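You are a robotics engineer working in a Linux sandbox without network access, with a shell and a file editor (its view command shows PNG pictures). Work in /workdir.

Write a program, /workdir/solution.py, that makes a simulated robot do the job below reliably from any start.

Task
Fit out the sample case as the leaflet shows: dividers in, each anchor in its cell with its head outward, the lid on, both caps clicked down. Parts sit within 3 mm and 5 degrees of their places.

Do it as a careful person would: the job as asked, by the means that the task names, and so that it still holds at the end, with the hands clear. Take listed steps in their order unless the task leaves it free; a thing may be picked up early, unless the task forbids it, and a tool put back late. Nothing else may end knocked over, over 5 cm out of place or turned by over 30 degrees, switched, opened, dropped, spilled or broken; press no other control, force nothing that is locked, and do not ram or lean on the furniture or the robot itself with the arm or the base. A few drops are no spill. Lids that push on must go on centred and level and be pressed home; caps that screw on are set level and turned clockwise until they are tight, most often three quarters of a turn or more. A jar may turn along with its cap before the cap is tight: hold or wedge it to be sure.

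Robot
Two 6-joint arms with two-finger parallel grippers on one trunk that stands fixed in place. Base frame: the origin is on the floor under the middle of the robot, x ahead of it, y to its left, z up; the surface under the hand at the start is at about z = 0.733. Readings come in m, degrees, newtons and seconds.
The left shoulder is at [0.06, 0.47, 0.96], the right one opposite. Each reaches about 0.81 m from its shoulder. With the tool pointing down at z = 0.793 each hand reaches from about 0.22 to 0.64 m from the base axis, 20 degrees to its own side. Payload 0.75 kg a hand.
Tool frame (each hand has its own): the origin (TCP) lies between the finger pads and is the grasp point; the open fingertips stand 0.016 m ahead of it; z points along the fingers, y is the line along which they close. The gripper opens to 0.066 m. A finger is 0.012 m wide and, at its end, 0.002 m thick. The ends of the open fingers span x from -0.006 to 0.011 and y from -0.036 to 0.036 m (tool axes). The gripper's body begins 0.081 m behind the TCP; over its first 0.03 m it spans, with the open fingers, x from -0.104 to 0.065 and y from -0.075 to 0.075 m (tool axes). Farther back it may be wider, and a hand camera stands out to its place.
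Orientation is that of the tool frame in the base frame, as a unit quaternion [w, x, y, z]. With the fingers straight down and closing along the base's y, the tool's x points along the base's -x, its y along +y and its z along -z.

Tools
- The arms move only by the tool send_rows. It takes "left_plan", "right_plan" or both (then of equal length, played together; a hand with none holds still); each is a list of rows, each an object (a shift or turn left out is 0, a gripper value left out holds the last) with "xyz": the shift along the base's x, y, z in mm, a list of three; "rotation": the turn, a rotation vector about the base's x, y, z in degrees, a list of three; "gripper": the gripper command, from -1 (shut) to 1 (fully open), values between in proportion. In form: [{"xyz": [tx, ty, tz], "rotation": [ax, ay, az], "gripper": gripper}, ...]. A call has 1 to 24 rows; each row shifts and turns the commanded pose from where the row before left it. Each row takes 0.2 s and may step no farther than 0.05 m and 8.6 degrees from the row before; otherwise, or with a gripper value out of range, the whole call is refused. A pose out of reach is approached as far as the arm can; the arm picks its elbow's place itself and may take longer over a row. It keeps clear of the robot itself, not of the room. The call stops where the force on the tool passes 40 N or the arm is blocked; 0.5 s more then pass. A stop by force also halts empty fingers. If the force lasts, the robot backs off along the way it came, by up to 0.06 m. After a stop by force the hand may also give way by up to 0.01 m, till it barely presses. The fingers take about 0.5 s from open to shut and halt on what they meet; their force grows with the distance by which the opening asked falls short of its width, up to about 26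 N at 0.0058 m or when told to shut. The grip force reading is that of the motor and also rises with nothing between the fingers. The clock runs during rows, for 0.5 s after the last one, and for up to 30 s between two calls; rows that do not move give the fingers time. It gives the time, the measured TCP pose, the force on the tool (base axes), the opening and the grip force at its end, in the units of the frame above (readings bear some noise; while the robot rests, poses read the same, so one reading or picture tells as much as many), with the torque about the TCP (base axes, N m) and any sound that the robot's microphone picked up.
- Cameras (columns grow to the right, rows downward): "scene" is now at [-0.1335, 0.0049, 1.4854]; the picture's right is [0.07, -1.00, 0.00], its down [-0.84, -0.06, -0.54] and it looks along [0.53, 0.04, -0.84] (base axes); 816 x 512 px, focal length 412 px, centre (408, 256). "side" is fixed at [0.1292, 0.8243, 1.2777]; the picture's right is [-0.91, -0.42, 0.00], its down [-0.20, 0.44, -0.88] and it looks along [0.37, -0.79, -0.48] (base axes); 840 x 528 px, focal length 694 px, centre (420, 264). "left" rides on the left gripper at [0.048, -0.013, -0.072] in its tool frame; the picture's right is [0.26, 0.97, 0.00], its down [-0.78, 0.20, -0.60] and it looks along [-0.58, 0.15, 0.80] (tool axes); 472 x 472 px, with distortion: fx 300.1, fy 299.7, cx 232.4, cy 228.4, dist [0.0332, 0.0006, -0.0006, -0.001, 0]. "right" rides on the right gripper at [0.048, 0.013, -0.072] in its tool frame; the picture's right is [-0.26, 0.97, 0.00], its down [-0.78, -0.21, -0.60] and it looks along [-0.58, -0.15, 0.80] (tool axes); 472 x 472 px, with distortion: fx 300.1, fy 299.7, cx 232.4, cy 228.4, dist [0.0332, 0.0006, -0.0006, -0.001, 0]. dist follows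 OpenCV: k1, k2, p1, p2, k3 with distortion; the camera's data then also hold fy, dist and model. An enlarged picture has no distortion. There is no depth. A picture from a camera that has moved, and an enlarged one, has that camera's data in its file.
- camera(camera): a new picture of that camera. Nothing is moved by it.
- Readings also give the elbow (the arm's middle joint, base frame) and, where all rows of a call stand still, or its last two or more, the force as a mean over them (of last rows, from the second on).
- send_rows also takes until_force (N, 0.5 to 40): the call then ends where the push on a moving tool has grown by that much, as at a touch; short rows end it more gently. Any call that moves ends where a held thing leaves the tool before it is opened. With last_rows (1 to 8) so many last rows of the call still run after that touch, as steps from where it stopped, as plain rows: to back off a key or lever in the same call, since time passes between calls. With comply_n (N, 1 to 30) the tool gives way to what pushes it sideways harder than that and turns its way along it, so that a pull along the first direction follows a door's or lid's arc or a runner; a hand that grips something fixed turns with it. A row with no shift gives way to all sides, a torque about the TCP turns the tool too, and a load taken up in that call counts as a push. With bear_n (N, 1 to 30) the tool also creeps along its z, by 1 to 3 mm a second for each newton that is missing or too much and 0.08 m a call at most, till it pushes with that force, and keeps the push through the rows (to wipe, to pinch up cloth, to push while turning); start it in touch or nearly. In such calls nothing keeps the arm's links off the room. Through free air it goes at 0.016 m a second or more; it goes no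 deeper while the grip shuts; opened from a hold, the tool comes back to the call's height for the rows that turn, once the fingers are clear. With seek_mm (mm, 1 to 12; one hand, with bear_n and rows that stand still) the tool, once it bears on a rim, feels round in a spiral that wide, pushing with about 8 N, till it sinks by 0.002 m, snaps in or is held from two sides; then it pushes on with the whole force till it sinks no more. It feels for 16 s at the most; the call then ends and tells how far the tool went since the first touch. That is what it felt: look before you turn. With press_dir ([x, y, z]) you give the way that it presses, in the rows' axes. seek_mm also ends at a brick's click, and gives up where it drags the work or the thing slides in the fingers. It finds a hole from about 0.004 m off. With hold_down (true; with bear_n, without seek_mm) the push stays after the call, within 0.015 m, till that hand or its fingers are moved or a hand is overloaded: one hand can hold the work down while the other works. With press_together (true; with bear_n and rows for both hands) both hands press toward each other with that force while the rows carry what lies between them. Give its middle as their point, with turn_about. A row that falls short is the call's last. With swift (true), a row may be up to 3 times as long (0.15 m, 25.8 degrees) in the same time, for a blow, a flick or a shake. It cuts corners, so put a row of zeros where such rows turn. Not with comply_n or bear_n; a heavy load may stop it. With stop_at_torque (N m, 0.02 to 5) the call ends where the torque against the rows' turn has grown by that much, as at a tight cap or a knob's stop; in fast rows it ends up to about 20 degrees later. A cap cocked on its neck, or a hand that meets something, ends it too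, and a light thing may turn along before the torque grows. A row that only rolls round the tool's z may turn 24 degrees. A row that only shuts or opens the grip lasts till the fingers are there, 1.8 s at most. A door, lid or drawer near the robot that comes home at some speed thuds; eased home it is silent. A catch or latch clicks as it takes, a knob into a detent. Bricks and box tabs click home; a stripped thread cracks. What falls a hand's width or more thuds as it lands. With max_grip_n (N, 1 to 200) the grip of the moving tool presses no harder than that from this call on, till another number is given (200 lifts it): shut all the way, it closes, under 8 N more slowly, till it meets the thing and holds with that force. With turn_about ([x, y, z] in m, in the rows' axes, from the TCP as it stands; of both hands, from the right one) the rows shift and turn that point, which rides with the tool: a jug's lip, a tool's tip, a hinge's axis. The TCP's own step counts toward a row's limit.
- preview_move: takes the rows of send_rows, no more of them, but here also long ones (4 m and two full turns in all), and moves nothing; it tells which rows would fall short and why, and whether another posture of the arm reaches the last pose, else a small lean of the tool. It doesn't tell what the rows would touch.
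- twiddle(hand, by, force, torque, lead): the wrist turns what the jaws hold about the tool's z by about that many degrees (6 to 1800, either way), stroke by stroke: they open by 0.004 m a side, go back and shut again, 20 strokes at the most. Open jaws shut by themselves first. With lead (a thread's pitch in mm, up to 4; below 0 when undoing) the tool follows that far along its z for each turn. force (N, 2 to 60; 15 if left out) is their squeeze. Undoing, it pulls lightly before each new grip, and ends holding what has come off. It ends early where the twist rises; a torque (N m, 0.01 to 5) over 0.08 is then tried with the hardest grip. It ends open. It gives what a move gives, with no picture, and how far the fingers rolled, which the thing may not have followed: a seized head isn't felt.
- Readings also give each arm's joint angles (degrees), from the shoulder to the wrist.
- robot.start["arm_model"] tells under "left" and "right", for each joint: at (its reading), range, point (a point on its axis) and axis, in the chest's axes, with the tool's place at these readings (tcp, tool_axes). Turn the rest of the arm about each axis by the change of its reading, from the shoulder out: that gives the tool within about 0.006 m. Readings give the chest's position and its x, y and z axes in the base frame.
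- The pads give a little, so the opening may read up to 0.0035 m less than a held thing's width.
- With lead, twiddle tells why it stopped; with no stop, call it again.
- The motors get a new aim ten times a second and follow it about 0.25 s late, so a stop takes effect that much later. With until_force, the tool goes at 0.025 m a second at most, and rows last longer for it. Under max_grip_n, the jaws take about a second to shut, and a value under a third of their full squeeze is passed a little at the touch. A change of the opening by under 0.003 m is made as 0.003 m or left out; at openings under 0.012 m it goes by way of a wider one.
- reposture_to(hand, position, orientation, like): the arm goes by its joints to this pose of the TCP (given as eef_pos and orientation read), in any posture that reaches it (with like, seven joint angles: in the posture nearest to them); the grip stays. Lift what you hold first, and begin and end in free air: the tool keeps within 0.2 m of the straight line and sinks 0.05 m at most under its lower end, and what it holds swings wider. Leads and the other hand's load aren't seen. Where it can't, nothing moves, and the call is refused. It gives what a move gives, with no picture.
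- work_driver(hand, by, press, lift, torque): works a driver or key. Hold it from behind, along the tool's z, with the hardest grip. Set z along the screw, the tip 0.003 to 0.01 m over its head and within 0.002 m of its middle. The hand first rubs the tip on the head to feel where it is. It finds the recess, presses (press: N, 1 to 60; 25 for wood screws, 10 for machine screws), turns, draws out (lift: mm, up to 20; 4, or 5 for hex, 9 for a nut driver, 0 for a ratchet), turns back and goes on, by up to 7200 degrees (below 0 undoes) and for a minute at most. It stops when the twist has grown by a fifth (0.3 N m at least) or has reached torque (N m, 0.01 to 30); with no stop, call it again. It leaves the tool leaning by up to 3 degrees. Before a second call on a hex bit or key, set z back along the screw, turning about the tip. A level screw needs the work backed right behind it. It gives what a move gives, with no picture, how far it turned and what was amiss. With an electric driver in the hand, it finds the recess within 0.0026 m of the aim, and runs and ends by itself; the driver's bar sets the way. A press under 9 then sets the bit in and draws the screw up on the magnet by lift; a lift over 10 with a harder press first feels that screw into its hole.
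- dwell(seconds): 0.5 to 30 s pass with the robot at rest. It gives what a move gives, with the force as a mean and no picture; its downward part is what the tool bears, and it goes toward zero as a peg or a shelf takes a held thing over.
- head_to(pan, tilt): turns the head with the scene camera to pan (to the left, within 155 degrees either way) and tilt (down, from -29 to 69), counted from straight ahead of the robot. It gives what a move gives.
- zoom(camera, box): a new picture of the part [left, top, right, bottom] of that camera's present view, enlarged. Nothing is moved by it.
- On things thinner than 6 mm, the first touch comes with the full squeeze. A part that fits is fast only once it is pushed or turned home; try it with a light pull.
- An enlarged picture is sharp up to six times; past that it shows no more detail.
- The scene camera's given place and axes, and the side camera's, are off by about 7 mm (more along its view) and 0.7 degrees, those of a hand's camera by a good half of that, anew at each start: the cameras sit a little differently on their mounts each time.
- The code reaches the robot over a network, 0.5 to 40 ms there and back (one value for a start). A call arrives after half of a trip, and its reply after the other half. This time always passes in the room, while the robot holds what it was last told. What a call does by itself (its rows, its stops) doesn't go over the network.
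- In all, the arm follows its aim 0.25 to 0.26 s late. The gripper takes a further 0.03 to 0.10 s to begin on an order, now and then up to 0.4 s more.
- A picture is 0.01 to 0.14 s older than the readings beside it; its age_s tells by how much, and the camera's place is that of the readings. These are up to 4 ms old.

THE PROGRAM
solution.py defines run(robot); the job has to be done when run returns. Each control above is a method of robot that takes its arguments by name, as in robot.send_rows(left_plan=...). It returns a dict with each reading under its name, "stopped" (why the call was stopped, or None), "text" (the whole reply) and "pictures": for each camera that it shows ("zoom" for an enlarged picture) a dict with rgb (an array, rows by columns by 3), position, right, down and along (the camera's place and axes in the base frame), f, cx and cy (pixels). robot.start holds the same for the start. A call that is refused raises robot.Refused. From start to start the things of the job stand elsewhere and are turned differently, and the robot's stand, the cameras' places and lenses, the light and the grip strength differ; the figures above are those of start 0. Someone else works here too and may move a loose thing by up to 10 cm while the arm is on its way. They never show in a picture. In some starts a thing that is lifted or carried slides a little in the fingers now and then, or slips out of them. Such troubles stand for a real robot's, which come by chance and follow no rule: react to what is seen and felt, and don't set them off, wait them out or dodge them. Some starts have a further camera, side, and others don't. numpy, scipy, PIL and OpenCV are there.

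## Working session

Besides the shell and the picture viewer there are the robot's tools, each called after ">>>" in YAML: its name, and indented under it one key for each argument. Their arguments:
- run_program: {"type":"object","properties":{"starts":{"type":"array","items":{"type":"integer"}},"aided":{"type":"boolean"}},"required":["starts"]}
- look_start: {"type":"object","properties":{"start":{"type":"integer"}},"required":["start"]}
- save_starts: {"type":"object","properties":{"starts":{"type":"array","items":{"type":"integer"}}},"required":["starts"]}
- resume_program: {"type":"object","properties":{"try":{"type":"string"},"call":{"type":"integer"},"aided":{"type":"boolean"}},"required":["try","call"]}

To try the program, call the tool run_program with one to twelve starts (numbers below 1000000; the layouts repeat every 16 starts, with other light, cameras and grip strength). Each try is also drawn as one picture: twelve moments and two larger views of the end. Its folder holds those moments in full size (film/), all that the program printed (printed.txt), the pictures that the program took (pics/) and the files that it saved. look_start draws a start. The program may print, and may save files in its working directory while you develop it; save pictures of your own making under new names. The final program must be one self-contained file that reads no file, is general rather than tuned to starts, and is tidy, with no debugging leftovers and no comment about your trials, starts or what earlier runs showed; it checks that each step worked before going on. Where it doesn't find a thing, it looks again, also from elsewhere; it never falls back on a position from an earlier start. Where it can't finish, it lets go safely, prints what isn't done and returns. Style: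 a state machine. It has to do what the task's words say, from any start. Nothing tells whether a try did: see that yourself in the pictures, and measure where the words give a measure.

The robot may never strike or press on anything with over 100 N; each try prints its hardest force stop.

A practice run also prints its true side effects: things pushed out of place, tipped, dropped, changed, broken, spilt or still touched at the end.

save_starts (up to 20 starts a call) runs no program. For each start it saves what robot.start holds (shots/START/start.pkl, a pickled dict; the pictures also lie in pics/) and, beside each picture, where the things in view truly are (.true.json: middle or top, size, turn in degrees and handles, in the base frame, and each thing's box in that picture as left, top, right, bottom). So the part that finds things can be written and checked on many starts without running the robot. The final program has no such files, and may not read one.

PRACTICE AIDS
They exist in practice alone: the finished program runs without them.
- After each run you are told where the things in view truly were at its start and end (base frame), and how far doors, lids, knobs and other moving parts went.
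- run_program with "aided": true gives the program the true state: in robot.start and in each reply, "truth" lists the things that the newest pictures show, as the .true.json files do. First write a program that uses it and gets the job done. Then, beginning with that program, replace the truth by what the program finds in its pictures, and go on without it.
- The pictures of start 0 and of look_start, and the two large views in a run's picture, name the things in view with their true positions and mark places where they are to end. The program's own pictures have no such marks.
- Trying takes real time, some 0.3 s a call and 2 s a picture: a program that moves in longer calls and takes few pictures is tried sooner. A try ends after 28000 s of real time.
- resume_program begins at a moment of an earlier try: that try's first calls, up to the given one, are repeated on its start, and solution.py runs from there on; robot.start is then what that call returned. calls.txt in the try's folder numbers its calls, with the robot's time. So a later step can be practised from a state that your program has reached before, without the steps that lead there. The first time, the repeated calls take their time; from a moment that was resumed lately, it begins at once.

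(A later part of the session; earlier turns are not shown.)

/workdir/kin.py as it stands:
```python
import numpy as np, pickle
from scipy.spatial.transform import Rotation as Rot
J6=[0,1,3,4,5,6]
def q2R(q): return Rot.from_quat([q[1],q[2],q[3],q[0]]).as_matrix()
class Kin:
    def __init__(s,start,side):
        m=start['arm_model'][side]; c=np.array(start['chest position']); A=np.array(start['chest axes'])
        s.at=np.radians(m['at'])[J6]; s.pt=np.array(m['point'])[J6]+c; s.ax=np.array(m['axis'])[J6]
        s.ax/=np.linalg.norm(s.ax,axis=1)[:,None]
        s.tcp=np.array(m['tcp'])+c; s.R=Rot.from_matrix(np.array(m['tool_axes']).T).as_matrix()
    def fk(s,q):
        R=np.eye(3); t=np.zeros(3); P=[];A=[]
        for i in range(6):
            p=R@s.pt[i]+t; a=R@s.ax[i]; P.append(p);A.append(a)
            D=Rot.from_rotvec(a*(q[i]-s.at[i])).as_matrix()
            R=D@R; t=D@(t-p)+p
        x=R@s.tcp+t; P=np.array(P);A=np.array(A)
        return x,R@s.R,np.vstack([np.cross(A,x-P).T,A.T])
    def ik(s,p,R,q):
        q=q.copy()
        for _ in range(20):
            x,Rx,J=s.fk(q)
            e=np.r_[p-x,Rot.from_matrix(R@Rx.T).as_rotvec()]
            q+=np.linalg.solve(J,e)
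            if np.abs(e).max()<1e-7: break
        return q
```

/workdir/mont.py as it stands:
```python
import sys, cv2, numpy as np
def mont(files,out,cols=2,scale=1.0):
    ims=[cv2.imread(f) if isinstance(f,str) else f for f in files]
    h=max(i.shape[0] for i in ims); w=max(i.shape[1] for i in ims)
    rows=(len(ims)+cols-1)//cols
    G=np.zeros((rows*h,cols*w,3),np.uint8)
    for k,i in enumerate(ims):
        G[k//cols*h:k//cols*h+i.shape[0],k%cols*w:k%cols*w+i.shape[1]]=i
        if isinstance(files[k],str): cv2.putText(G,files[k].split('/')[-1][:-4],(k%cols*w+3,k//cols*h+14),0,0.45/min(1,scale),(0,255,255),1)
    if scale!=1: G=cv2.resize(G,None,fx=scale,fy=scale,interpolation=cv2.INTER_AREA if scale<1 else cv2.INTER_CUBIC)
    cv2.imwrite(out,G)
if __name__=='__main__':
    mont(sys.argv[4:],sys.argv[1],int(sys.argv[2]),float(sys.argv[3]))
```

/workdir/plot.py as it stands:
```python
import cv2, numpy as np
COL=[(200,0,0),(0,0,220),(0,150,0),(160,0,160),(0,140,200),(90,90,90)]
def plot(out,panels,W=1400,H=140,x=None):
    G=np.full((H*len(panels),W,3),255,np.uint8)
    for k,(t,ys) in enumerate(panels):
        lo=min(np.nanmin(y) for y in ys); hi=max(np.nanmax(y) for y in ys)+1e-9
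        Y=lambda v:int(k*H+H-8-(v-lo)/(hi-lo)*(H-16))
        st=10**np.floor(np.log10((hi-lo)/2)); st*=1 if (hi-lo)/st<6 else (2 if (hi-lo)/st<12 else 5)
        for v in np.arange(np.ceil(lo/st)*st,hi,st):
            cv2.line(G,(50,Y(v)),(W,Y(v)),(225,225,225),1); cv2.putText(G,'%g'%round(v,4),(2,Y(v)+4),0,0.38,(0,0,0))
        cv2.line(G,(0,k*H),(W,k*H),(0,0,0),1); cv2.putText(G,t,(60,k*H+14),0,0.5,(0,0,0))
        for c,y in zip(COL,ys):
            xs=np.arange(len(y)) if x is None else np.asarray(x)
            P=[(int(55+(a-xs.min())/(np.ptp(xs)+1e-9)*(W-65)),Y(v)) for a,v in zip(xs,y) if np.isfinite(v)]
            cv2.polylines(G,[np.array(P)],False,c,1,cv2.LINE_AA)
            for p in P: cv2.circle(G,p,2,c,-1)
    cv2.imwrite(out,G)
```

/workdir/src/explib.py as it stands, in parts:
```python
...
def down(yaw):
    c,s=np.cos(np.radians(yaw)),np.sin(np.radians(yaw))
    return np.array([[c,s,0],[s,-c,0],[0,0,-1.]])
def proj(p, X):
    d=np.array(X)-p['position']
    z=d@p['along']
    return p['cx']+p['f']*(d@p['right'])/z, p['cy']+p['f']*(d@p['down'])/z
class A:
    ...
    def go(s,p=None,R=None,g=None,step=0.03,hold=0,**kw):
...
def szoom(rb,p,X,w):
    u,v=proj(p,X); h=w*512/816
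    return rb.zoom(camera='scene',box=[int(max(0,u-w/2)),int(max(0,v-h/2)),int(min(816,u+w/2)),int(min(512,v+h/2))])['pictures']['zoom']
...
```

View /workdir/tmp/a.png

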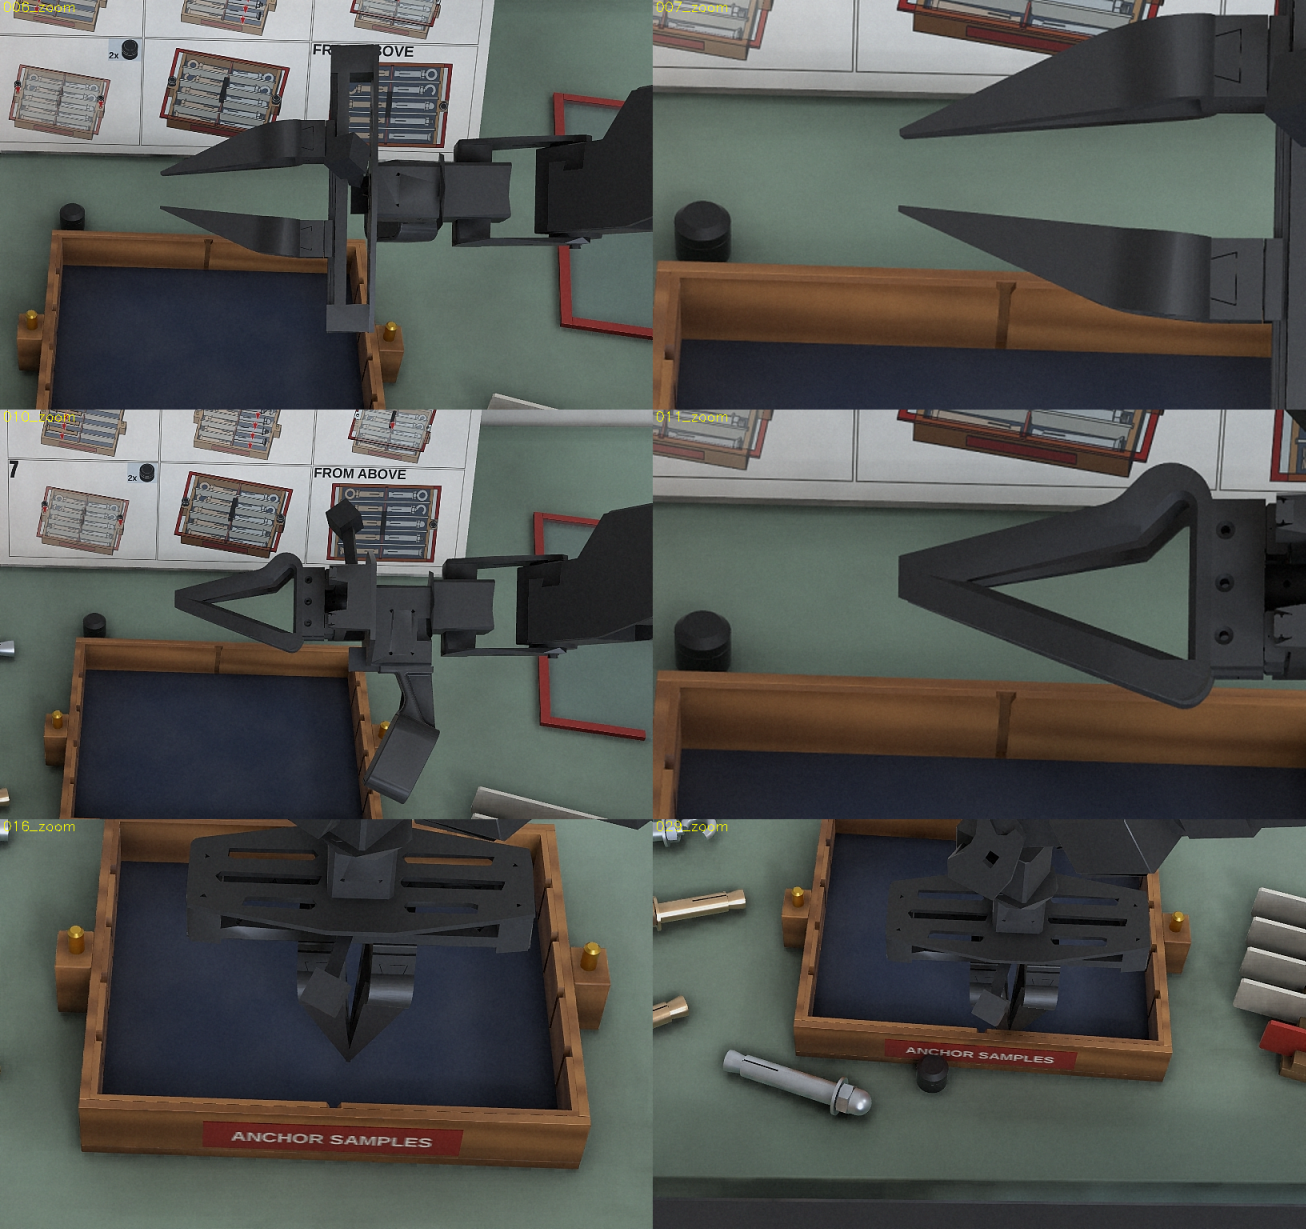

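```bash
cd /workdir; cat src/explib.py kin.py > solution.py; cat >> solution.py <<'EOF'
def tilt(R,deg): return R@Rot.from_rotvec([0,deg,0],degrees=True).as_matrix()
def boxzoom(rb,p,pts):
    uv=np.array([proj(p,X) for X in pts]); lo=uv.min(0); hi=uv.max(0)
    return rb.zoom(camera='scene',box=[int(max(0,lo[0])),int(max(0,lo[1])),int(min(816,hi[0]+1)),int(min(512,hi[1]+1))])
def main(rb):
    L,R=A(rb,'left'),A(rb,'right')
    L.R=down(180);R.R=down(180)
    L.go([0.25,0.55,1.05],down(180)); R.go([0.25,-0.55,1.05],down(180))
    rb.head_to(pan=0,tilt=52)
    rb.tag='full'; r=rb.camera(camera='scene'); sp=r['pictures']['scene']; T=r['truth']
    z0=[t for t in T if 'case' in t['name']][0]['foot_top_z'][0]
    rb.tag='tile'
    for xs in ((0.15,0.48),(0.46,0.85)):
        for ys in ((-0.62,-0.18),(-0.22,0.22),(0.18,0.62)):
            boxzoom(rb,sp,[[x,y,0.735] for x in xs for y in ys])
    case=np.array([t for t in T if 'case' in t['name']][0]['centre'])
    rack=np.mean([t['centre'] for t in T if 'divider' in t['name']],axis=0)
    around=lambda c,r:[c+[a*r,b*r,0] for a in (-1,1) for b in (-1,1)]
    rb.tag='case'; boxzoom(rb,sp,around(case,0.15))
    rb.tag='rack'; boxzoom(rb,sp,around(rack,0.13))
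    rb.tag='leaflet'; boxzoom(rb,sp,around(np.array([case[0]+0.2,case[1]-0.1,0.78]),0.13))
    for t in T:
        if 'anchor' in t['name']:
            rb.tag=t['name']; szoom(rb,sp,t['centre'],136)
    rng=np.random.default_rng(int(case[0]*1000))
    for arm,sg in ((L,1),(R,-1)):
        K=Kin(rb.start,arm.side); n=0
        while n<7:
            P=np.array([rng.uniform(0.25,0.5),sg*rng.uniform(-0.02,0.35),z0+rng.uniform(0.12,0.22)])
            d=case-P; yaw=np.degrees(np.arctan2(-d[1],-d[0]))%360+rng.uniform(-35,35)
            ang=np.degrees(np.arctan2(np.hypot(*d[:2]),-d[2]))
            Rm=tilt(down(yaw),-np.clip(ang-rng.uniform(5,25),-15,35))
            w=P-0.2*Rm[:,2]-[0.06,sg*0.47,0.96]
            if np.linalg.norm(w)>0.57 or abs(yaw-180)>110: continue
            n+=1
            arm.go(P,Rm,hold=2); rb.tag='view'; rb.zoom(camera=arm.side,box=[0,0,472,472])
        if sg==1:
            for t in T:
                if t['name'] in ('silver eye anchor','gold stud anchor','silver countersunk anchor'):
                    arm.go(np.array(t['centre'])+[0,0,0.075],tilt(down(t['yaw']%180+180),20),g=0.2,hold=2); rb.tag='h '+t['name']; rb.zoom(camera='left',box=[0,0,472,472])
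        else:
            t=[t for t in T if 'red' in t['name']][0]
            arm.go(rack+[0,0,0.09],down(t['yaw']%180),hold=2); rb.tag='hrack'; rb.zoom(camera='right',box=[0,0,472,472])
            arm.go([0.52,-0.33,z0+0.15],down(180),hold=2); rb.tag='hlid'; rb.zoom(camera='right',box=[0,0,472,472])
        arm.go([0.42,sg*0.5,0.95],down(180),g=1,hold=2)
        for g in (1,0,-0.6):
            arm.go(g=g,hold=2); rb.tag='fingers'; rb.zoom(camera=arm.side,box=[86,100,386,400])
        arm.go([0.25,sg*0.55,1.05],g=1)
    rb.head_to(pan=150,tilt=0)
EOF
```

```text
(no output)
```

>>> run_program:
  starts: [0,1,2,3,4,5,6,7]
  aided: true

```text
start 0: the program ran to its end; ended at 74 s after 78 calls; force stops 0; side effects: none; picture: runs/007_start0/film.png
truly, at the start (base frame, m): wooden sample case middle [0.49, -0.068, 0.758], turned -92.0 degrees; red cross divider middle [0.301, -0.331, 0.756], turned -108.0 degrees; white long divider middle [0.326, -0.339, 0.756], turned -108.0 degrees; white long divider middle [0.35, -0.347, 0.756], turned -108.0 degrees; white long divider middle [0.375, -0.355, 0.756], turned -108.0 degrees; white long divider middle [0.4, -0.363, 0.756], turned -108.0 degrees; gold countersunk anchor middle [0.51, 0.314, 0.742], turned 81.0 degrees; gold stud anchor middle [0.335, 0.171, 0.743], turned 117.0 degrees; gold dome anchor middle [0.705, 0.206, 0.743], turned -52.0 degrees; gold hook anchor middle [0.431, 0.142, 0.744], turned 107.0 degrees; gold eye anchor middle [0.298, 0.288, 0.744], turned 82.0 degrees; silver countersunk anchor middle [0.401, 0.326, 0.742], turned -91.0 degrees; silver stud anchor middle [0.6, 0.149, 0.743], turned 95.0 degrees; silver dome anchor middle [0.299, 0.05, 0.743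], turned -111.0 degrees; silver hook anchor middle [0.503, 0.166, 0.744], turned -87.0 degrees; silver eye anchor middle [0.45, 0.301, 0.744], turned 87.0 degrees
truly, at the end (base frame, m): wooden sample case middle [0.49, -0.068, 0.758], turned -92.0 degrees; red cross divider middle [0.301, -0.331, 0.756], turned -108.0 degrees; white long divider middle [0.326, -0.339, 0.756], turned -108.0 degrees; white long divider middle [0.35, -0.347, 0.756], turned -108.0 degrees; white long divider middle [0.375, -0.355, 0.756], turned -108.0 degrees; white long divider middle [0.4, -0.363, 0.756], turned -108.0 degrees; gold countersunk anchor middle [0.51, 0.314, 0.742], turned 81.0 degrees; gold stud anchor middle [0.335, 0.171, 0.743], turned 117.0 degrees; gold dome anchor middle [0.705, 0.206, 0.743], turned -52.0 degrees; gold hook anchor middle [0.431, 0.142, 0.744], turned 107.0 degrees; gold eye anchor middle [0.298, 0.288, 0.744], turned 82.0 degrees; silver countersunk anchor middle [0.401, 0.326, 0.742], turned -91.0 degrees; silver stud anchor middle [0.6, 0.149, 0.743], turned 95.0 degrees; silver dome anchor middle [0.299, 0.05, 0.743], turned -111.0 degrees; silver hook anchor middle [0.503, 0.166, 0.744], turned -87.0 degrees; silver eye anchor middle [0.45, 0.301, 0.744], turned 87.0 degrees

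start 1: the program ran to its end; ended at 80 s after 78 calls; force stops 0; side effects: none; picture: runs/007_start1/film.png
truly, at the start (base frame, m): wooden sample case middle [0.553, 0.057, 0.75], turned -91.0 degrees; red cross divider middle [0.339, -0.237, 0.748], turned -105.0 degrees; white long divider middle [0.365, -0.244, 0.748], turned -105.0 degrees; white long divider middle [0.39, -0.251, 0.748], turned -105.0 degrees; white long divider middle [0.415, -0.258, 0.748], turned -105.0 degrees; white long divider middle [0.44, -0.264, 0.748], turned -105.0 degrees; gold countersunk anchor middle [0.544, 0.451, 0.734], turned 94.0 degrees; gold stud anchor middle [0.404, 0.188, 0.735], turned 90.0 degrees; gold dome anchor middle [0.692, 0.425, 0.735], turned -109.0 degrees; gold hook anchor middle [0.481, 0.267, 0.736], turned 96.0 degrees; gold eye anchor middle [0.342, 0.422, 0.736], turned 122.0 degrees; silver countersunk anchor middle [0.422, 0.405, 0.734], turned -94.0 degrees; silver stud anchor middle [0.638, 0.288, 0.735], turned 106.0 degrees; silver dome anchor middle [0.341, 0.236, 0.735], turned -73.0 degrees; silver hook anchor middle [0.572, 0.309, 0.736], turned -93.0 degrees; silver eye anchor middle [0.486, 0.453, 0.736], turned 106.0 degrees
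truly, at the end (base frame, m): wooden sample case middle [0.553, 0.057, 0.75], turned -91.0 degrees; red cross divider middle [0.339, -0.237, 0.748], turned -105.0 degrees; white long divider middle [0.365, -0.244, 0.748], turned -105.0 degrees; white long divider middle [0.39, -0.251, 0.748], turned -105.0 degrees; white long divider middle [0.415, -0.258, 0.748], turned -105.0 degrees; white long divider middle [0.44, -0.264, 0.748], turned -105.0 degrees; gold countersunk anchor middle [0.544, 0.451, 0.734], turned 94.0 degrees; gold stud anchor middle [0.404, 0.188, 0.735], turned 90.0 degrees; gold dome anchor middle [0.692, 0.425, 0.735], turned -109.0 degrees; gold hook anchor middle [0.481, 0.267, 0.736], turned 96.0 degrees; gold eye anchor middle [0.342, 0.422, 0.736], turned 122.0 degrees; silver countersunk anchor middle [0.422, 0.405, 0.734], turned -94.0 degrees; silver stud anchor middle [0.638, 0.288, 0.735], turned 106.0 degrees; silver dome anchor middle [0.341, 0.236, 0.735], turned -73.0 degrees; silver hook anchor middle [0.572, 0.309, 0.736], turned -93.0 degrees; silver eye anchor middle [0.486, 0.453, 0.736], turned 106.0 degrees

start 2: the program ran to its end; ended at 83 s after 78 calls; force stops 0; side effects: none; picture: runs/007_start2/film.png
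truly, at the start (base frame, m): wooden sample case middle [0.572, -0.122, 0.762], turned 11.0 degrees; red cross divider middle [0.324, -0.388, 0.76], turned -104.0 degrees; white long divider middle [0.349, -0.394, 0.76], turned -104.0 degrees; white long divider middle [0.374, -0.4, 0.76], turned -104.0 degrees; white long divider middle [0.4, -0.407, 0.76], turned -104.0 degrees; white long divider middle [0.425, -0.413, 0.76], turned -104.0 degrees; gold countersunk anchor middle [0.71, 0.149, 0.746], turned 82.0 degrees; gold stud anchor middle [0.467, 0.099, 0.747], turned 77.0 degrees; gold dome anchor middle [0.622, 0.296, 0.747], turned -80.0 degrees; gold hook anchor middle [0.537, 0.13, 0.748], turned 73.0 degrees; gold eye anchor middle [0.38, 0.29, 0.748], turned 79.0 degrees; silver countersunk anchor middle [0.476, 0.295, 0.746], turned -95.0 degrees; silver stud anchor middle [0.651, 0.12, 0.747], turned 91.0 degrees; silver dome anchor middle [0.394, 0.144, 0.747], turned -107.0 degrees; silver hook anchor middle [0.602, 0.132, 0.748], turned -97.0 degrees; silver eye anchor middle [0.53, 0.279, 0.748], turned 68.0 degrees
truly, at the end (base frame, m): wooden sample case middle [0.572, -0.122, 0.762], turned 11.0 degrees; red cross divider middle [0.324, -0.388, 0.76], turned -104.0 degrees; white long divider middle [0.349, -0.394, 0.76], turned -104.0 degrees; white long divider middle [0.374, -0.4, 0.76], turned -104.0 degrees; white long divider middle [0.4, -0.407, 0.76], turned -104.0 degrees; white long divider middle [0.425, -0.413, 0.76], turned -104.0 degrees; gold countersunk anchor middle [0.71, 0.149, 0.746], turned 82.0 degrees; gold stud anchor middle [0.467, 0.099, 0.747], turned 77.0 degrees; gold dome anchor middle [0.622, 0.296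, 0.747], turned -80.0 degrees; gold hook anchor middle [0.537, 0.13, 0.748], turned 73.0 degrees; gold eye anchor middle [0.38, 0.29, 0.748], turned 79.0 degrees; silver countersunk anchor middle [0.476, 0.295, 0.746], turned -95.0 degrees; silver stud anchor middle [0.651, 0.12, 0.747], turned 91.0 degrees; silver dome anchor middle [0.394, 0.144, 0.747], turned -107.0 degrees; silver hook anchor middle [0.602, 0.132, 0.748], turned -97.0 degrees; silver eye anchor middle [0.53, 0.279, 0.748], turned 68.0 degrees

start 3: the program ran to its end; ended at 78 s after 78 calls; force stops 0; side effects: none; picture: runs/007_start3/film.png
truly, at the start (base frame, m): wooden sample case middle [0.529, -0.036, 0.762], turned -91.0 degrees; red cross divider middle [0.327, -0.387, 0.76], turned -67.0 degrees; white long divider middle [0.351, -0.377, 0.76], turned -67.0 degrees; white long divider middle [0.375, -0.366, 0.76], turned -67.0 degrees; white long divider middle [0.399, -0.356, 0.76], turned -67.0 degrees; white long divider middle [0.423, -0.346, 0.76], turned -67.0 degrees; gold countersunk anchor middle [0.501, 0.344, 0.746], turned 91.0 degrees; gold stud anchor middle [0.378, 0.142, 0.747], turned 68.0 degrees; gold dome anchor middle [0.646, 0.213, 0.747], turned -100.0 degrees; gold hook anchor middle [0.442, 0.227, 0.748], turned 95.0 degrees; gold eye anchor middle [0.323, 0.352, 0.748], turned 92.0 degrees; silver countersunk anchor middle [0.374, 0.327, 0.746], turned -79.0 degrees; silver stud anchor middle [0.59, 0.207, 0.747], turned 94.0 degrees; silver dome anchor middle [0.297, 0.166, 0.747], turned -90.0 degrees; silver hook anchor middle [0.529, 0.227, 0.748], turned -76.0 degrees; silver eye anchor middle [0.433, 0.346, 0.748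], turned 102.0 degrees
truly, at the end (base frame, m): wooden sample case middle [0.529, -0.036, 0.762], turned -91.0 degrees; red cross divider middle [0.327, -0.387, 0.76], turned -67.0 degrees; white long divider middle [0.351, -0.377, 0.76], turned -67.0 degrees; white long divider middle [0.375, -0.366, 0.76], turned -67.0 degrees; white long divider middle [0.399, -0.356, 0.76], turned -67.0 degrees; white long divider middle [0.423, -0.346, 0.76], turned -67.0 degrees; gold countersunk anchor middle [0.501, 0.344, 0.746], turned 91.0 degrees; gold stud anchor middle [0.378, 0.142, 0.747], turned 68.0 degrees; gold dome anchor middle [0.646, 0.213, 0.747], turned -100.0 degrees; gold hook anchor middle [0.442, 0.227, 0.748], turned 95.0 degrees; gold eye anchor middle [0.323, 0.352, 0.748], turned 92.0 degrees; silver countersunk anchor middle [0.374, 0.327, 0.746], turned -79.0 degrees; silver stud anchor middle [0.59, 0.207, 0.747], turned 94.0 degrees; silver dome anchor middle [0.297, 0.166, 0.747], turned -90.0 degrees; silver hook anchor middle [0.529, 0.227, 0.748], turned -76.0 degrees; silver eye anchor middle [0.433, 0.346, 0.748], turned 102.0 degrees

start 4: the program ran to its end; ended at 78 s after 78 calls; force stops 0; side effects: none; picture: runs/007_start4/film.png
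truly, at the start (base frame, m): wooden sample case middle [0.548, -0.027, 0.746], turned 100.0 degrees; red cross divider middle [0.389, -0.324, 0.744], turned -96.0 degrees; white long divider middle [0.415, -0.327, 0.744], turned -96.0 degrees; white long divider middle [0.441, -0.33, 0.744], turned -96.0 degrees; white long divider middle [0.467, -0.332, 0.744], turned -96.0 degrees; white long divider middle [0.493, -0.335, 0.744], turned -96.0 degrees; gold countersunk anchor middle [0.573, 0.355, 0.73], turned 80.0 degrees; gold stud anchor middle [0.47, 0.222, 0.731], turned 98.0 degrees; gold dome anchor middle [0.739, 0.365, 0.731], turned -124.0 degrees; gold hook anchor middle [0.523, 0.196, 0.732], turned 90.0 degrees; gold eye anchor middle [0.352, 0.313, 0.732], turned 88.0 degrees; silver countersunk anchor middle [0.448, 0.385, 0.73], turned -98.0 degrees; silver stud anchor middle [0.666, 0.197, 0.731], turned 95.0 degrees; silver dome anchor middle [0.377, 0.14, 0.731], turned -85.0 degrees; silver hook anchor middle [0.588, 0.203, 0.732], turned -103.0 degrees; silver eye anchor middle [0.5, 0.374, 0.732], turned 90.0 degrees
truly, at the end (base frame, m): wooden sample case middle [0.548, -0.027, 0.746], turned 100.0 degrees; red cross divider middle [0.389, -0.324, 0.744], turned -96.0 degrees; white long divider middle [0.415, -0.327, 0.744], turned -96.0 degrees; white long divider middle [0.441, -0.33, 0.744], turned -96.0 degrees; white long divider middle [0.467, -0.332, 0.744], turned -96.0 degrees; white long divider middle [0.493, -0.335, 0.744], turned -96.0 degrees; gold countersunk anchor middle [0.573, 0.355, 0.73], turned 80.0 degrees; gold stud anchor middle [0.47, 0.222, 0.731], turned 98.0 degrees; gold dome anchor middle [0.739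, 0.365, 0.731], turned -124.0 degrees; gold hook anchor middle [0.523, 0.196, 0.732], turned 90.0 degrees; gold eye anchor middle [0.352, 0.313, 0.732], turned 88.0 degrees; silver countersunk anchor middle [0.448, 0.385, 0.73], turned -98.0 degrees; silver stud anchor middle [0.666, 0.197, 0.731], turned 95.0 degrees; silver dome anchor middle [0.377, 0.14, 0.731], turned -85.0 degrees; silver hook anchor middle [0.588, 0.203, 0.732], turned -103.0 degrees; silver eye anchor middle [0.5, 0.374, 0.732], turned 90.0 degrees

start 5: the program ran to its end; ended at 82 s after 78 calls; force stops 0; side effects: none; picture: runs/007_start5/film.png
truly, at the start (base frame, m): wooden sample case middle [0.495, 0.01, 0.753], turned -89.0 degrees; red cross divider middle [0.309, -0.305, 0.752], turned -87.0 degrees; white long divider middle [0.335, -0.304, 0.752], turned -87.0 degrees; white long divider middle [0.361, -0.303, 0.752], turned -87.0 degrees; white long divider middle [0.387, -0.301, 0.752], turned -87.0 degrees; white long divider middle [0.413, -0.3, 0.752], turned -87.0 degrees; gold countersunk anchor middle [0.537, 0.35, 0.738], turned 99.0 degrees; gold stud anchor middle [0.402, 0.216, 0.738], turned 81.0 degrees; gold dome anchor middle [0.587, 0.365, 0.738], turned -90.0 degrees; gold hook anchor middle [0.475, 0.229, 0.739], turned 89.0 degrees; gold eye anchor middle [0.33, 0.405, 0.739], turned 89.0 degrees; silver countersunk anchor middle [0.419, 0.413, 0.738], turned -92.0 degrees; silver stud anchor middle [0.581, 0.219, 0.738], turned 98.0 degrees; silver dome anchor middle [0.347, 0.147, 0.738], turned -87.0 degrees; silver hook anchor middle [0.527, 0.234, 0.739], turned -90.0 degrees; silver eye anchor middle [0.47, 0.364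, 0.739], turned 87.0 degrees
truly, at the end (base frame, m): wooden sample case middle [0.495, 0.01, 0.753], turned -89.0 degrees; red cross divider middle [0.309, -0.305, 0.752], turned -87.0 degrees; white long divider middle [0.335, -0.304, 0.752], turned -87.0 degrees; white long divider middle [0.361, -0.303, 0.752], turned -87.0 degrees; white long divider middle [0.387, -0.301, 0.752], turned -87.0 degrees; white long divider middle [0.413, -0.3, 0.752], turned -87.0 degrees; gold countersunk anchor middle [0.537, 0.35, 0.738], turned 99.0 degrees; gold stud anchor middle [0.402, 0.216, 0.738], turned 81.0 degrees; gold dome anchor middle [0.587, 0.365, 0.738], turned -90.0 degrees; gold hook anchor middle [0.475, 0.229, 0.739], turned 89.0 degrees; gold eye anchor middle [0.33, 0.405, 0.739], turned 89.0 degrees; silver countersunk anchor middle [0.419, 0.413, 0.738], turned -92.0 degrees; silver stud anchor middle [0.581, 0.219, 0.738], turned 98.0 degrees; silver dome anchor middle [0.347, 0.147, 0.738], turned -87.0 degrees; silver hook anchor middle [0.527, 0.234, 0.739], turned -90.0 degrees; silver eye anchor middle [0.47, 0.364, 0.739], turned 87.0 degrees

start 6: the program ran to its end; ended at 74 s after 78 calls; force stops 0; side effects: none; picture: runs/007_start6/film.png
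truly, at the start (base frame, m): wooden sample case middle [0.491, 0.087, 0.747], turned -74.0 degrees; red cross divider middle [0.297, -0.243, 0.745], turned -86.0 degrees; white long divider middle [0.323, -0.242, 0.745], turned -86.0 degrees; white long divider middle [0.349, -0.24, 0.745], turned -86.0 degrees; white long divider middle [0.375, -0.238, 0.745], turned -86.0 degrees; white long divider middle [0.401, -0.236, 0.745], turned -86.0 degrees; gold countersunk anchor middle [0.452, 0.466, 0.731], turned 100.0 degrees; gold stud anchor middle [0.341, 0.303, 0.732], turned 68.0 degrees; gold dome anchor middle [0.58, 0.409, 0.732], turned -84.0 degrees; gold hook anchor middle [0.411, 0.308, 0.733], turned 97.0 degrees; gold eye anchor middle [0.249, 0.415, 0.733], turned 99.0 degrees; silver countersunk anchor middle [0.319, 0.457, 0.731], turned -82.0 degrees; silver stud anchor middle [0.539, 0.31, 0.732], turned 95.0 degrees; silver dome anchor middle [0.267, 0.291, 0.732], turned -87.0 degrees; silver hook anchor middle [0.468, 0.338, 0.733], turned -75.0 degrees; silver eye anchor middle [0.376, 0.429, 0.733], turned 88.0 degrees
truly, at the end (base frame, m): wooden sample case middle [0.491, 0.087, 0.747], turned -74.0 degrees; red cross divider middle [0.297, -0.243, 0.745], turned -86.0 degrees; white long divider middle [0.323, -0.242, 0.745], turned -86.0 degrees; white long divider middle [0.349, -0.24, 0.745], turned -86.0 degrees; white long divider middle [0.375, -0.238, 0.745], turned -86.0 degrees; white long divider middle [0.401, -0.236, 0.745], turned -86.0 degrees; gold countersunk anchor middle [0.452, 0.466, 0.731], turned 100.0 degrees; gold stud anchor middle [0.341, 0.303, 0.732], turned 68.0 degrees; gold dome anchor middle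 [0.58, 0.409, 0.732], turned -84.0 degrees; gold hook anchor middle [0.411, 0.308, 0.733], turned 97.0 degrees; gold eye anchor middle [0.249, 0.415, 0.733], turned 99.0 degrees; silver countersunk anchor middle [0.319, 0.457, 0.731], turned -82.0 degrees; silver stud anchor middle [0.539, 0.31, 0.732], turned 95.0 degrees; silver dome anchor middle [0.267, 0.291, 0.732], turned -87.0 degrees; silver hook anchor middle [0.468, 0.338, 0.733], turned -75.0 degrees; silver eye anchor middle [0.376, 0.429, 0.733], turned 88.0 degrees

start 7: the program ran to its end; ended at 72 s after 78 calls; force stops 0; side effects: none; picture: runs/007_start7/film.png
truly, at the start (base frame, m): wooden sample case middle [0.551, -0.008, 0.76], turned 84.0 degrees; red cross divider middle [0.251, -0.327, 0.758], turned -100.0 degrees; white long divider middle [0.276, -0.332, 0.758], turned -100.0 degrees; white long divider middle [0.302, -0.337, 0.758], turned -100.0 degrees; white long divider middle [0.327, -0.341, 0.758], turned -100.0 degrees; white long divider middle [0.353, -0.346, 0.758], turned -100.0 degrees; gold countersunk anchor middle [0.556, 0.351, 0.745], turned 73.0 degrees; gold stud anchor middle [0.403, 0.199, 0.745], turned 84.0 degrees; gold dome anchor middle [0.672, 0.346, 0.745], turned -112.0 degrees; gold hook anchor middle [0.458, 0.212, 0.746], turned 86.0 degrees; gold eye anchor middle [0.33, 0.272, 0.746], turned 107.0 degrees; silver countersunk anchor middle [0.434, 0.336, 0.745], turned -113.0 degrees; silver stud anchor middle [0.644, 0.21, 0.745], turned 63.0 degrees; silver dome anchor middle [0.326, 0.153, 0.745], turned -73.0 degrees; silver hook anchor middle [0.568, 0.205, 0.746], turned -86.0 degrees; silver eye anchor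 middle [0.497, 0.359, 0.746], turned 80.0 degrees
truly, at the end (base frame, m): wooden sample case middle [0.551, -0.008, 0.76], turned 84.0 degrees; red cross divider middle [0.251, -0.327, 0.758], turned -100.0 degrees; white long divider middle [0.276, -0.332, 0.758], turned -100.0 degrees; white long divider middle [0.302, -0.337, 0.758], turned -100.0 degrees; white long divider middle [0.327, -0.341, 0.758], turned -100.0 degrees; white long divider middle [0.353, -0.346, 0.758], turned -100.0 degrees; gold countersunk anchor middle [0.556, 0.351, 0.745], turned 73.0 degrees; gold stud anchor middle [0.403, 0.199, 0.745], turned 84.0 degrees; gold dome anchor middle [0.672, 0.346, 0.745], turned -112.0 degrees; gold hook anchor middle [0.458, 0.212, 0.746], turned 86.0 degrees; gold eye anchor middle [0.33, 0.272, 0.746], turned 107.0 degrees; silver countersunk anchor middle [0.434, 0.336, 0.745], turned -113.0 degrees; silver stud anchor middle [0.644, 0.21, 0.745], turned 63.0 degrees; silver dome anchor middle [0.326, 0.153, 0.745], turned -73.0 degrees; silver hook anchor middle [0.568, 0.205, 0.746], turned -86.0 degrees; silver eye anchor middle [0.497, 0.359, 0.746], turned 80.0 degrees
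```

```bash
cd /workdir; ls runs; df -h . | tail -1; du -sh runs
```

```text
002_start0
003_start0
004_start0
005_start0
006_start0
007_start0
007_start1
007_start2
007_start3
007_start4
007_start5
007_start6
007_start7
/dev/vda        252G  1.7G   80G   3% /
255M	runs
```

```bash
cd /workdir
cat > data.py <<'EOF'
import pickle, cv2, numpy as np, glob
def load(run):
    log=pickle.load(open(run+'/log.pkl','rb')); out=[]; last=log[0][2]
    for i,(n,k,o) in enumerate(log):
        if 'left_eef_pos' in o: last=o
        if i and o['pictures']:
            c,p=list(o['pictures'].items())[0]
            out.append(dict(i=i,tag=o.get('tag'),cam=k['camera'],pic=p,kind=c,last=last,truth=o.get('truth')))
    files=[f for f in glob.glob(run+'/pics/*.png') if '/000_' not in f]
    files.sort(key=lambda f:int(f.split('/')[-1].split('_')[0]))
    assert len(files)==len(out),(len(files),len(out))
    for f,o in zip(files,out): o['file']=f
    return log,out
def pic(o):
    p=dict(o['pic']); p['rgb']=cv2.imread(o['file'])[...,::-1].copy(); return p
EOF
python3 -c "
from data import *; from mont import mont
ims=[]
for s in range(8):
    log,P=load(f'runs/007_start{s}')
    ims.append([p['file'] for p in P if p['tag']=='leaflet'][0])
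mont(ims,'tmp/a.png',3,0.75)
"
```

```text
(no output)
```

View /workdir/tmp/a.png

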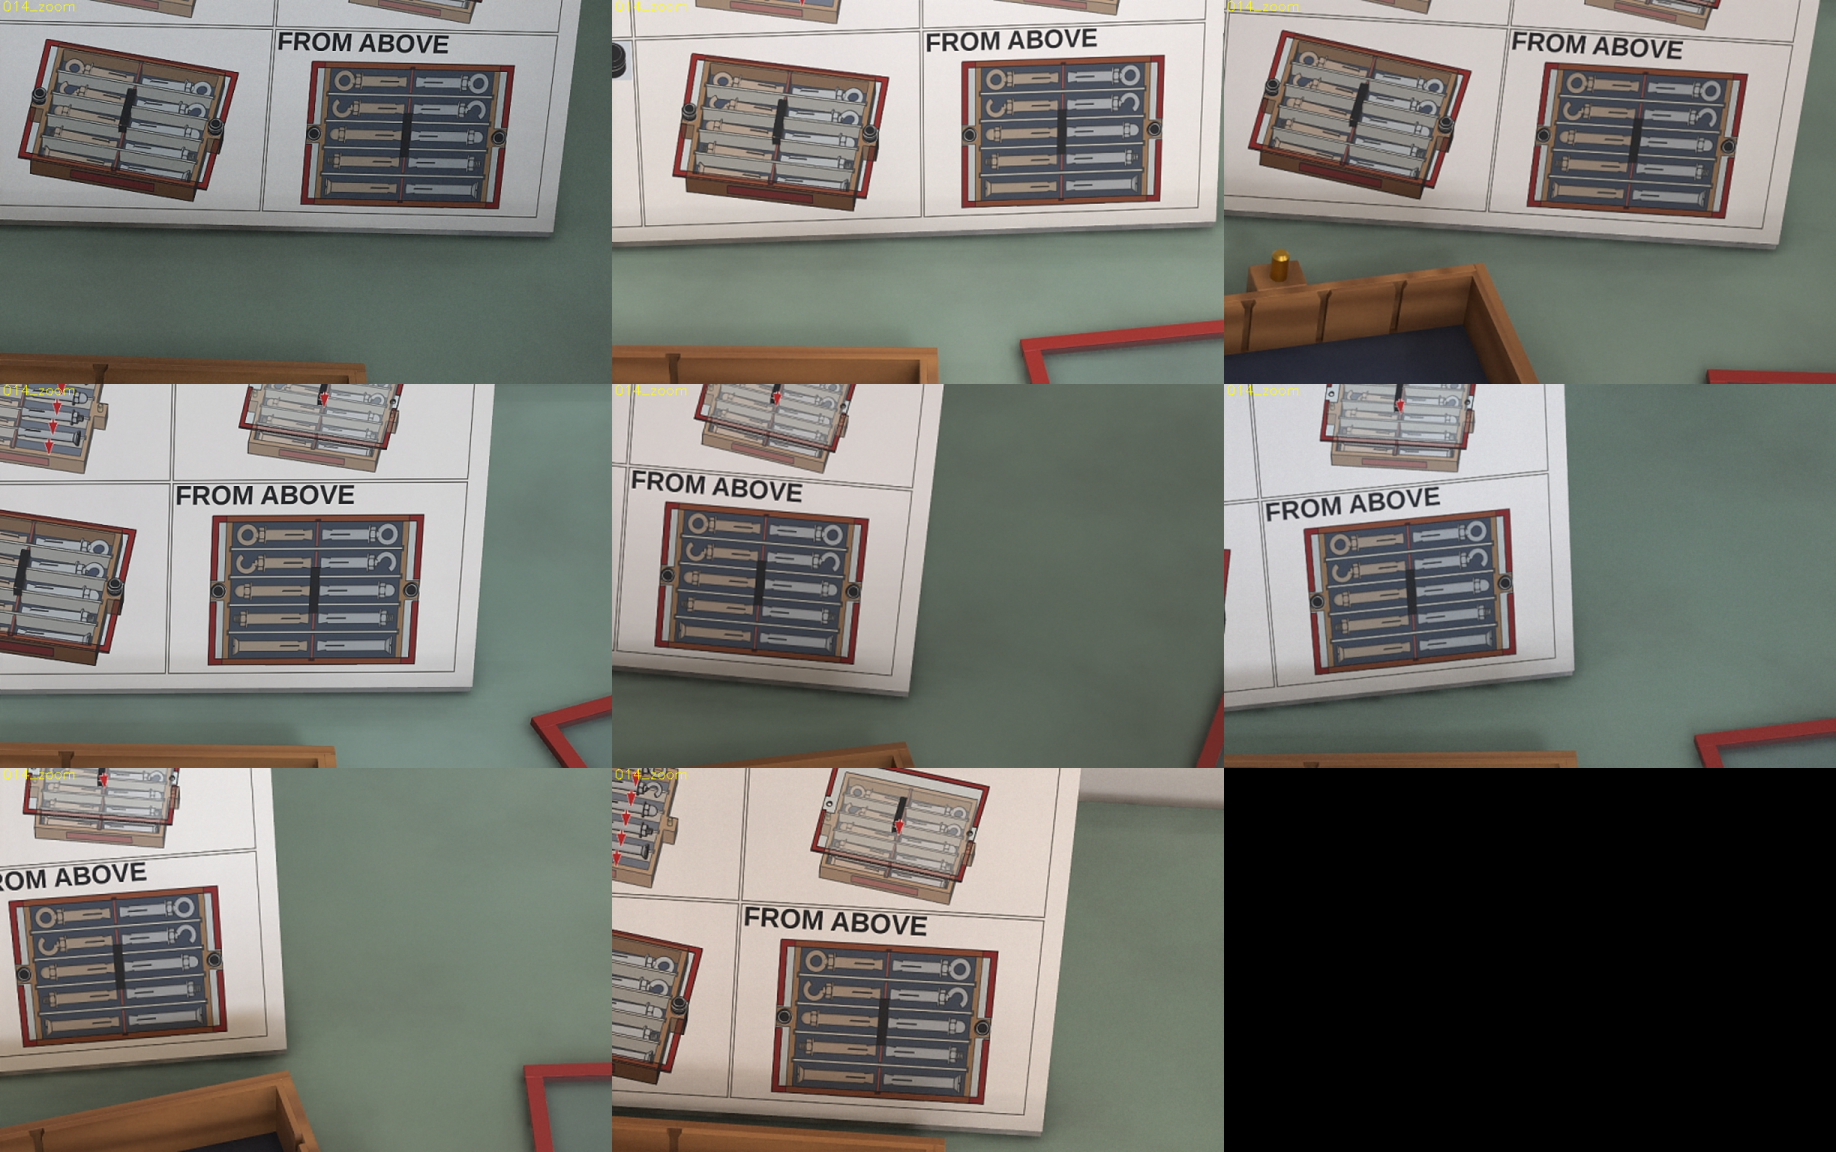

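```bash
cd /workdir; python3 -c "
from data import *; from mont import mont
ims=[];hs=[]
def chroma(fs):
    H=np.zeros((236,236))
    for f in fs:
        im=cv2.GaussianBlur(cv2.imread(f).astype(np.float32),(0,0),1.0)+8
        u=np.log(im[...,2]/im[...,1]); v=np.log(im[...,0]/im[...,1])
        H+=np.histogram2d(-v.ravel(),u.ravel(),236,[[-0.7,1.1],[-0.5,1.3]])[0]
    H=cv2.applyColorMap(np.uint8(np.clip(np.log1p(H)*30,0,255)),cv2.COLORMAP_INFERNO)
    cv2.line(H,(65,0),(65,236),(90,90,90));cv2.line(H,(0,92),(236,92),(90,90,90))
    return H
a=[];b=[]
for s in range(8):
    log,P=load(f'runs/007_start{s}')
    F=lambda t:[p['file'] for p in P if p['tag']==t]
    if s in(1,4): ims+= [F('view')[0],F('h silver eye anchor')[0],F('hrack')[0],F('hlid')[0],F('fingers')[s//4]]
    a.append(chroma(F('tile'))); b.append(chroma(F('view')[:7]+F('h silver eye anchor')))
mont(ims,'tmp/a.png',5,0.8); mont(a+b,'tmp/b.png',8,1)
cv2.imwrite('tmp/a.png',np.vstack([cv2.imread('tmp/a.png'),cv2.imread('tmp/b.png')]))
"
```

```text
(no output)
```

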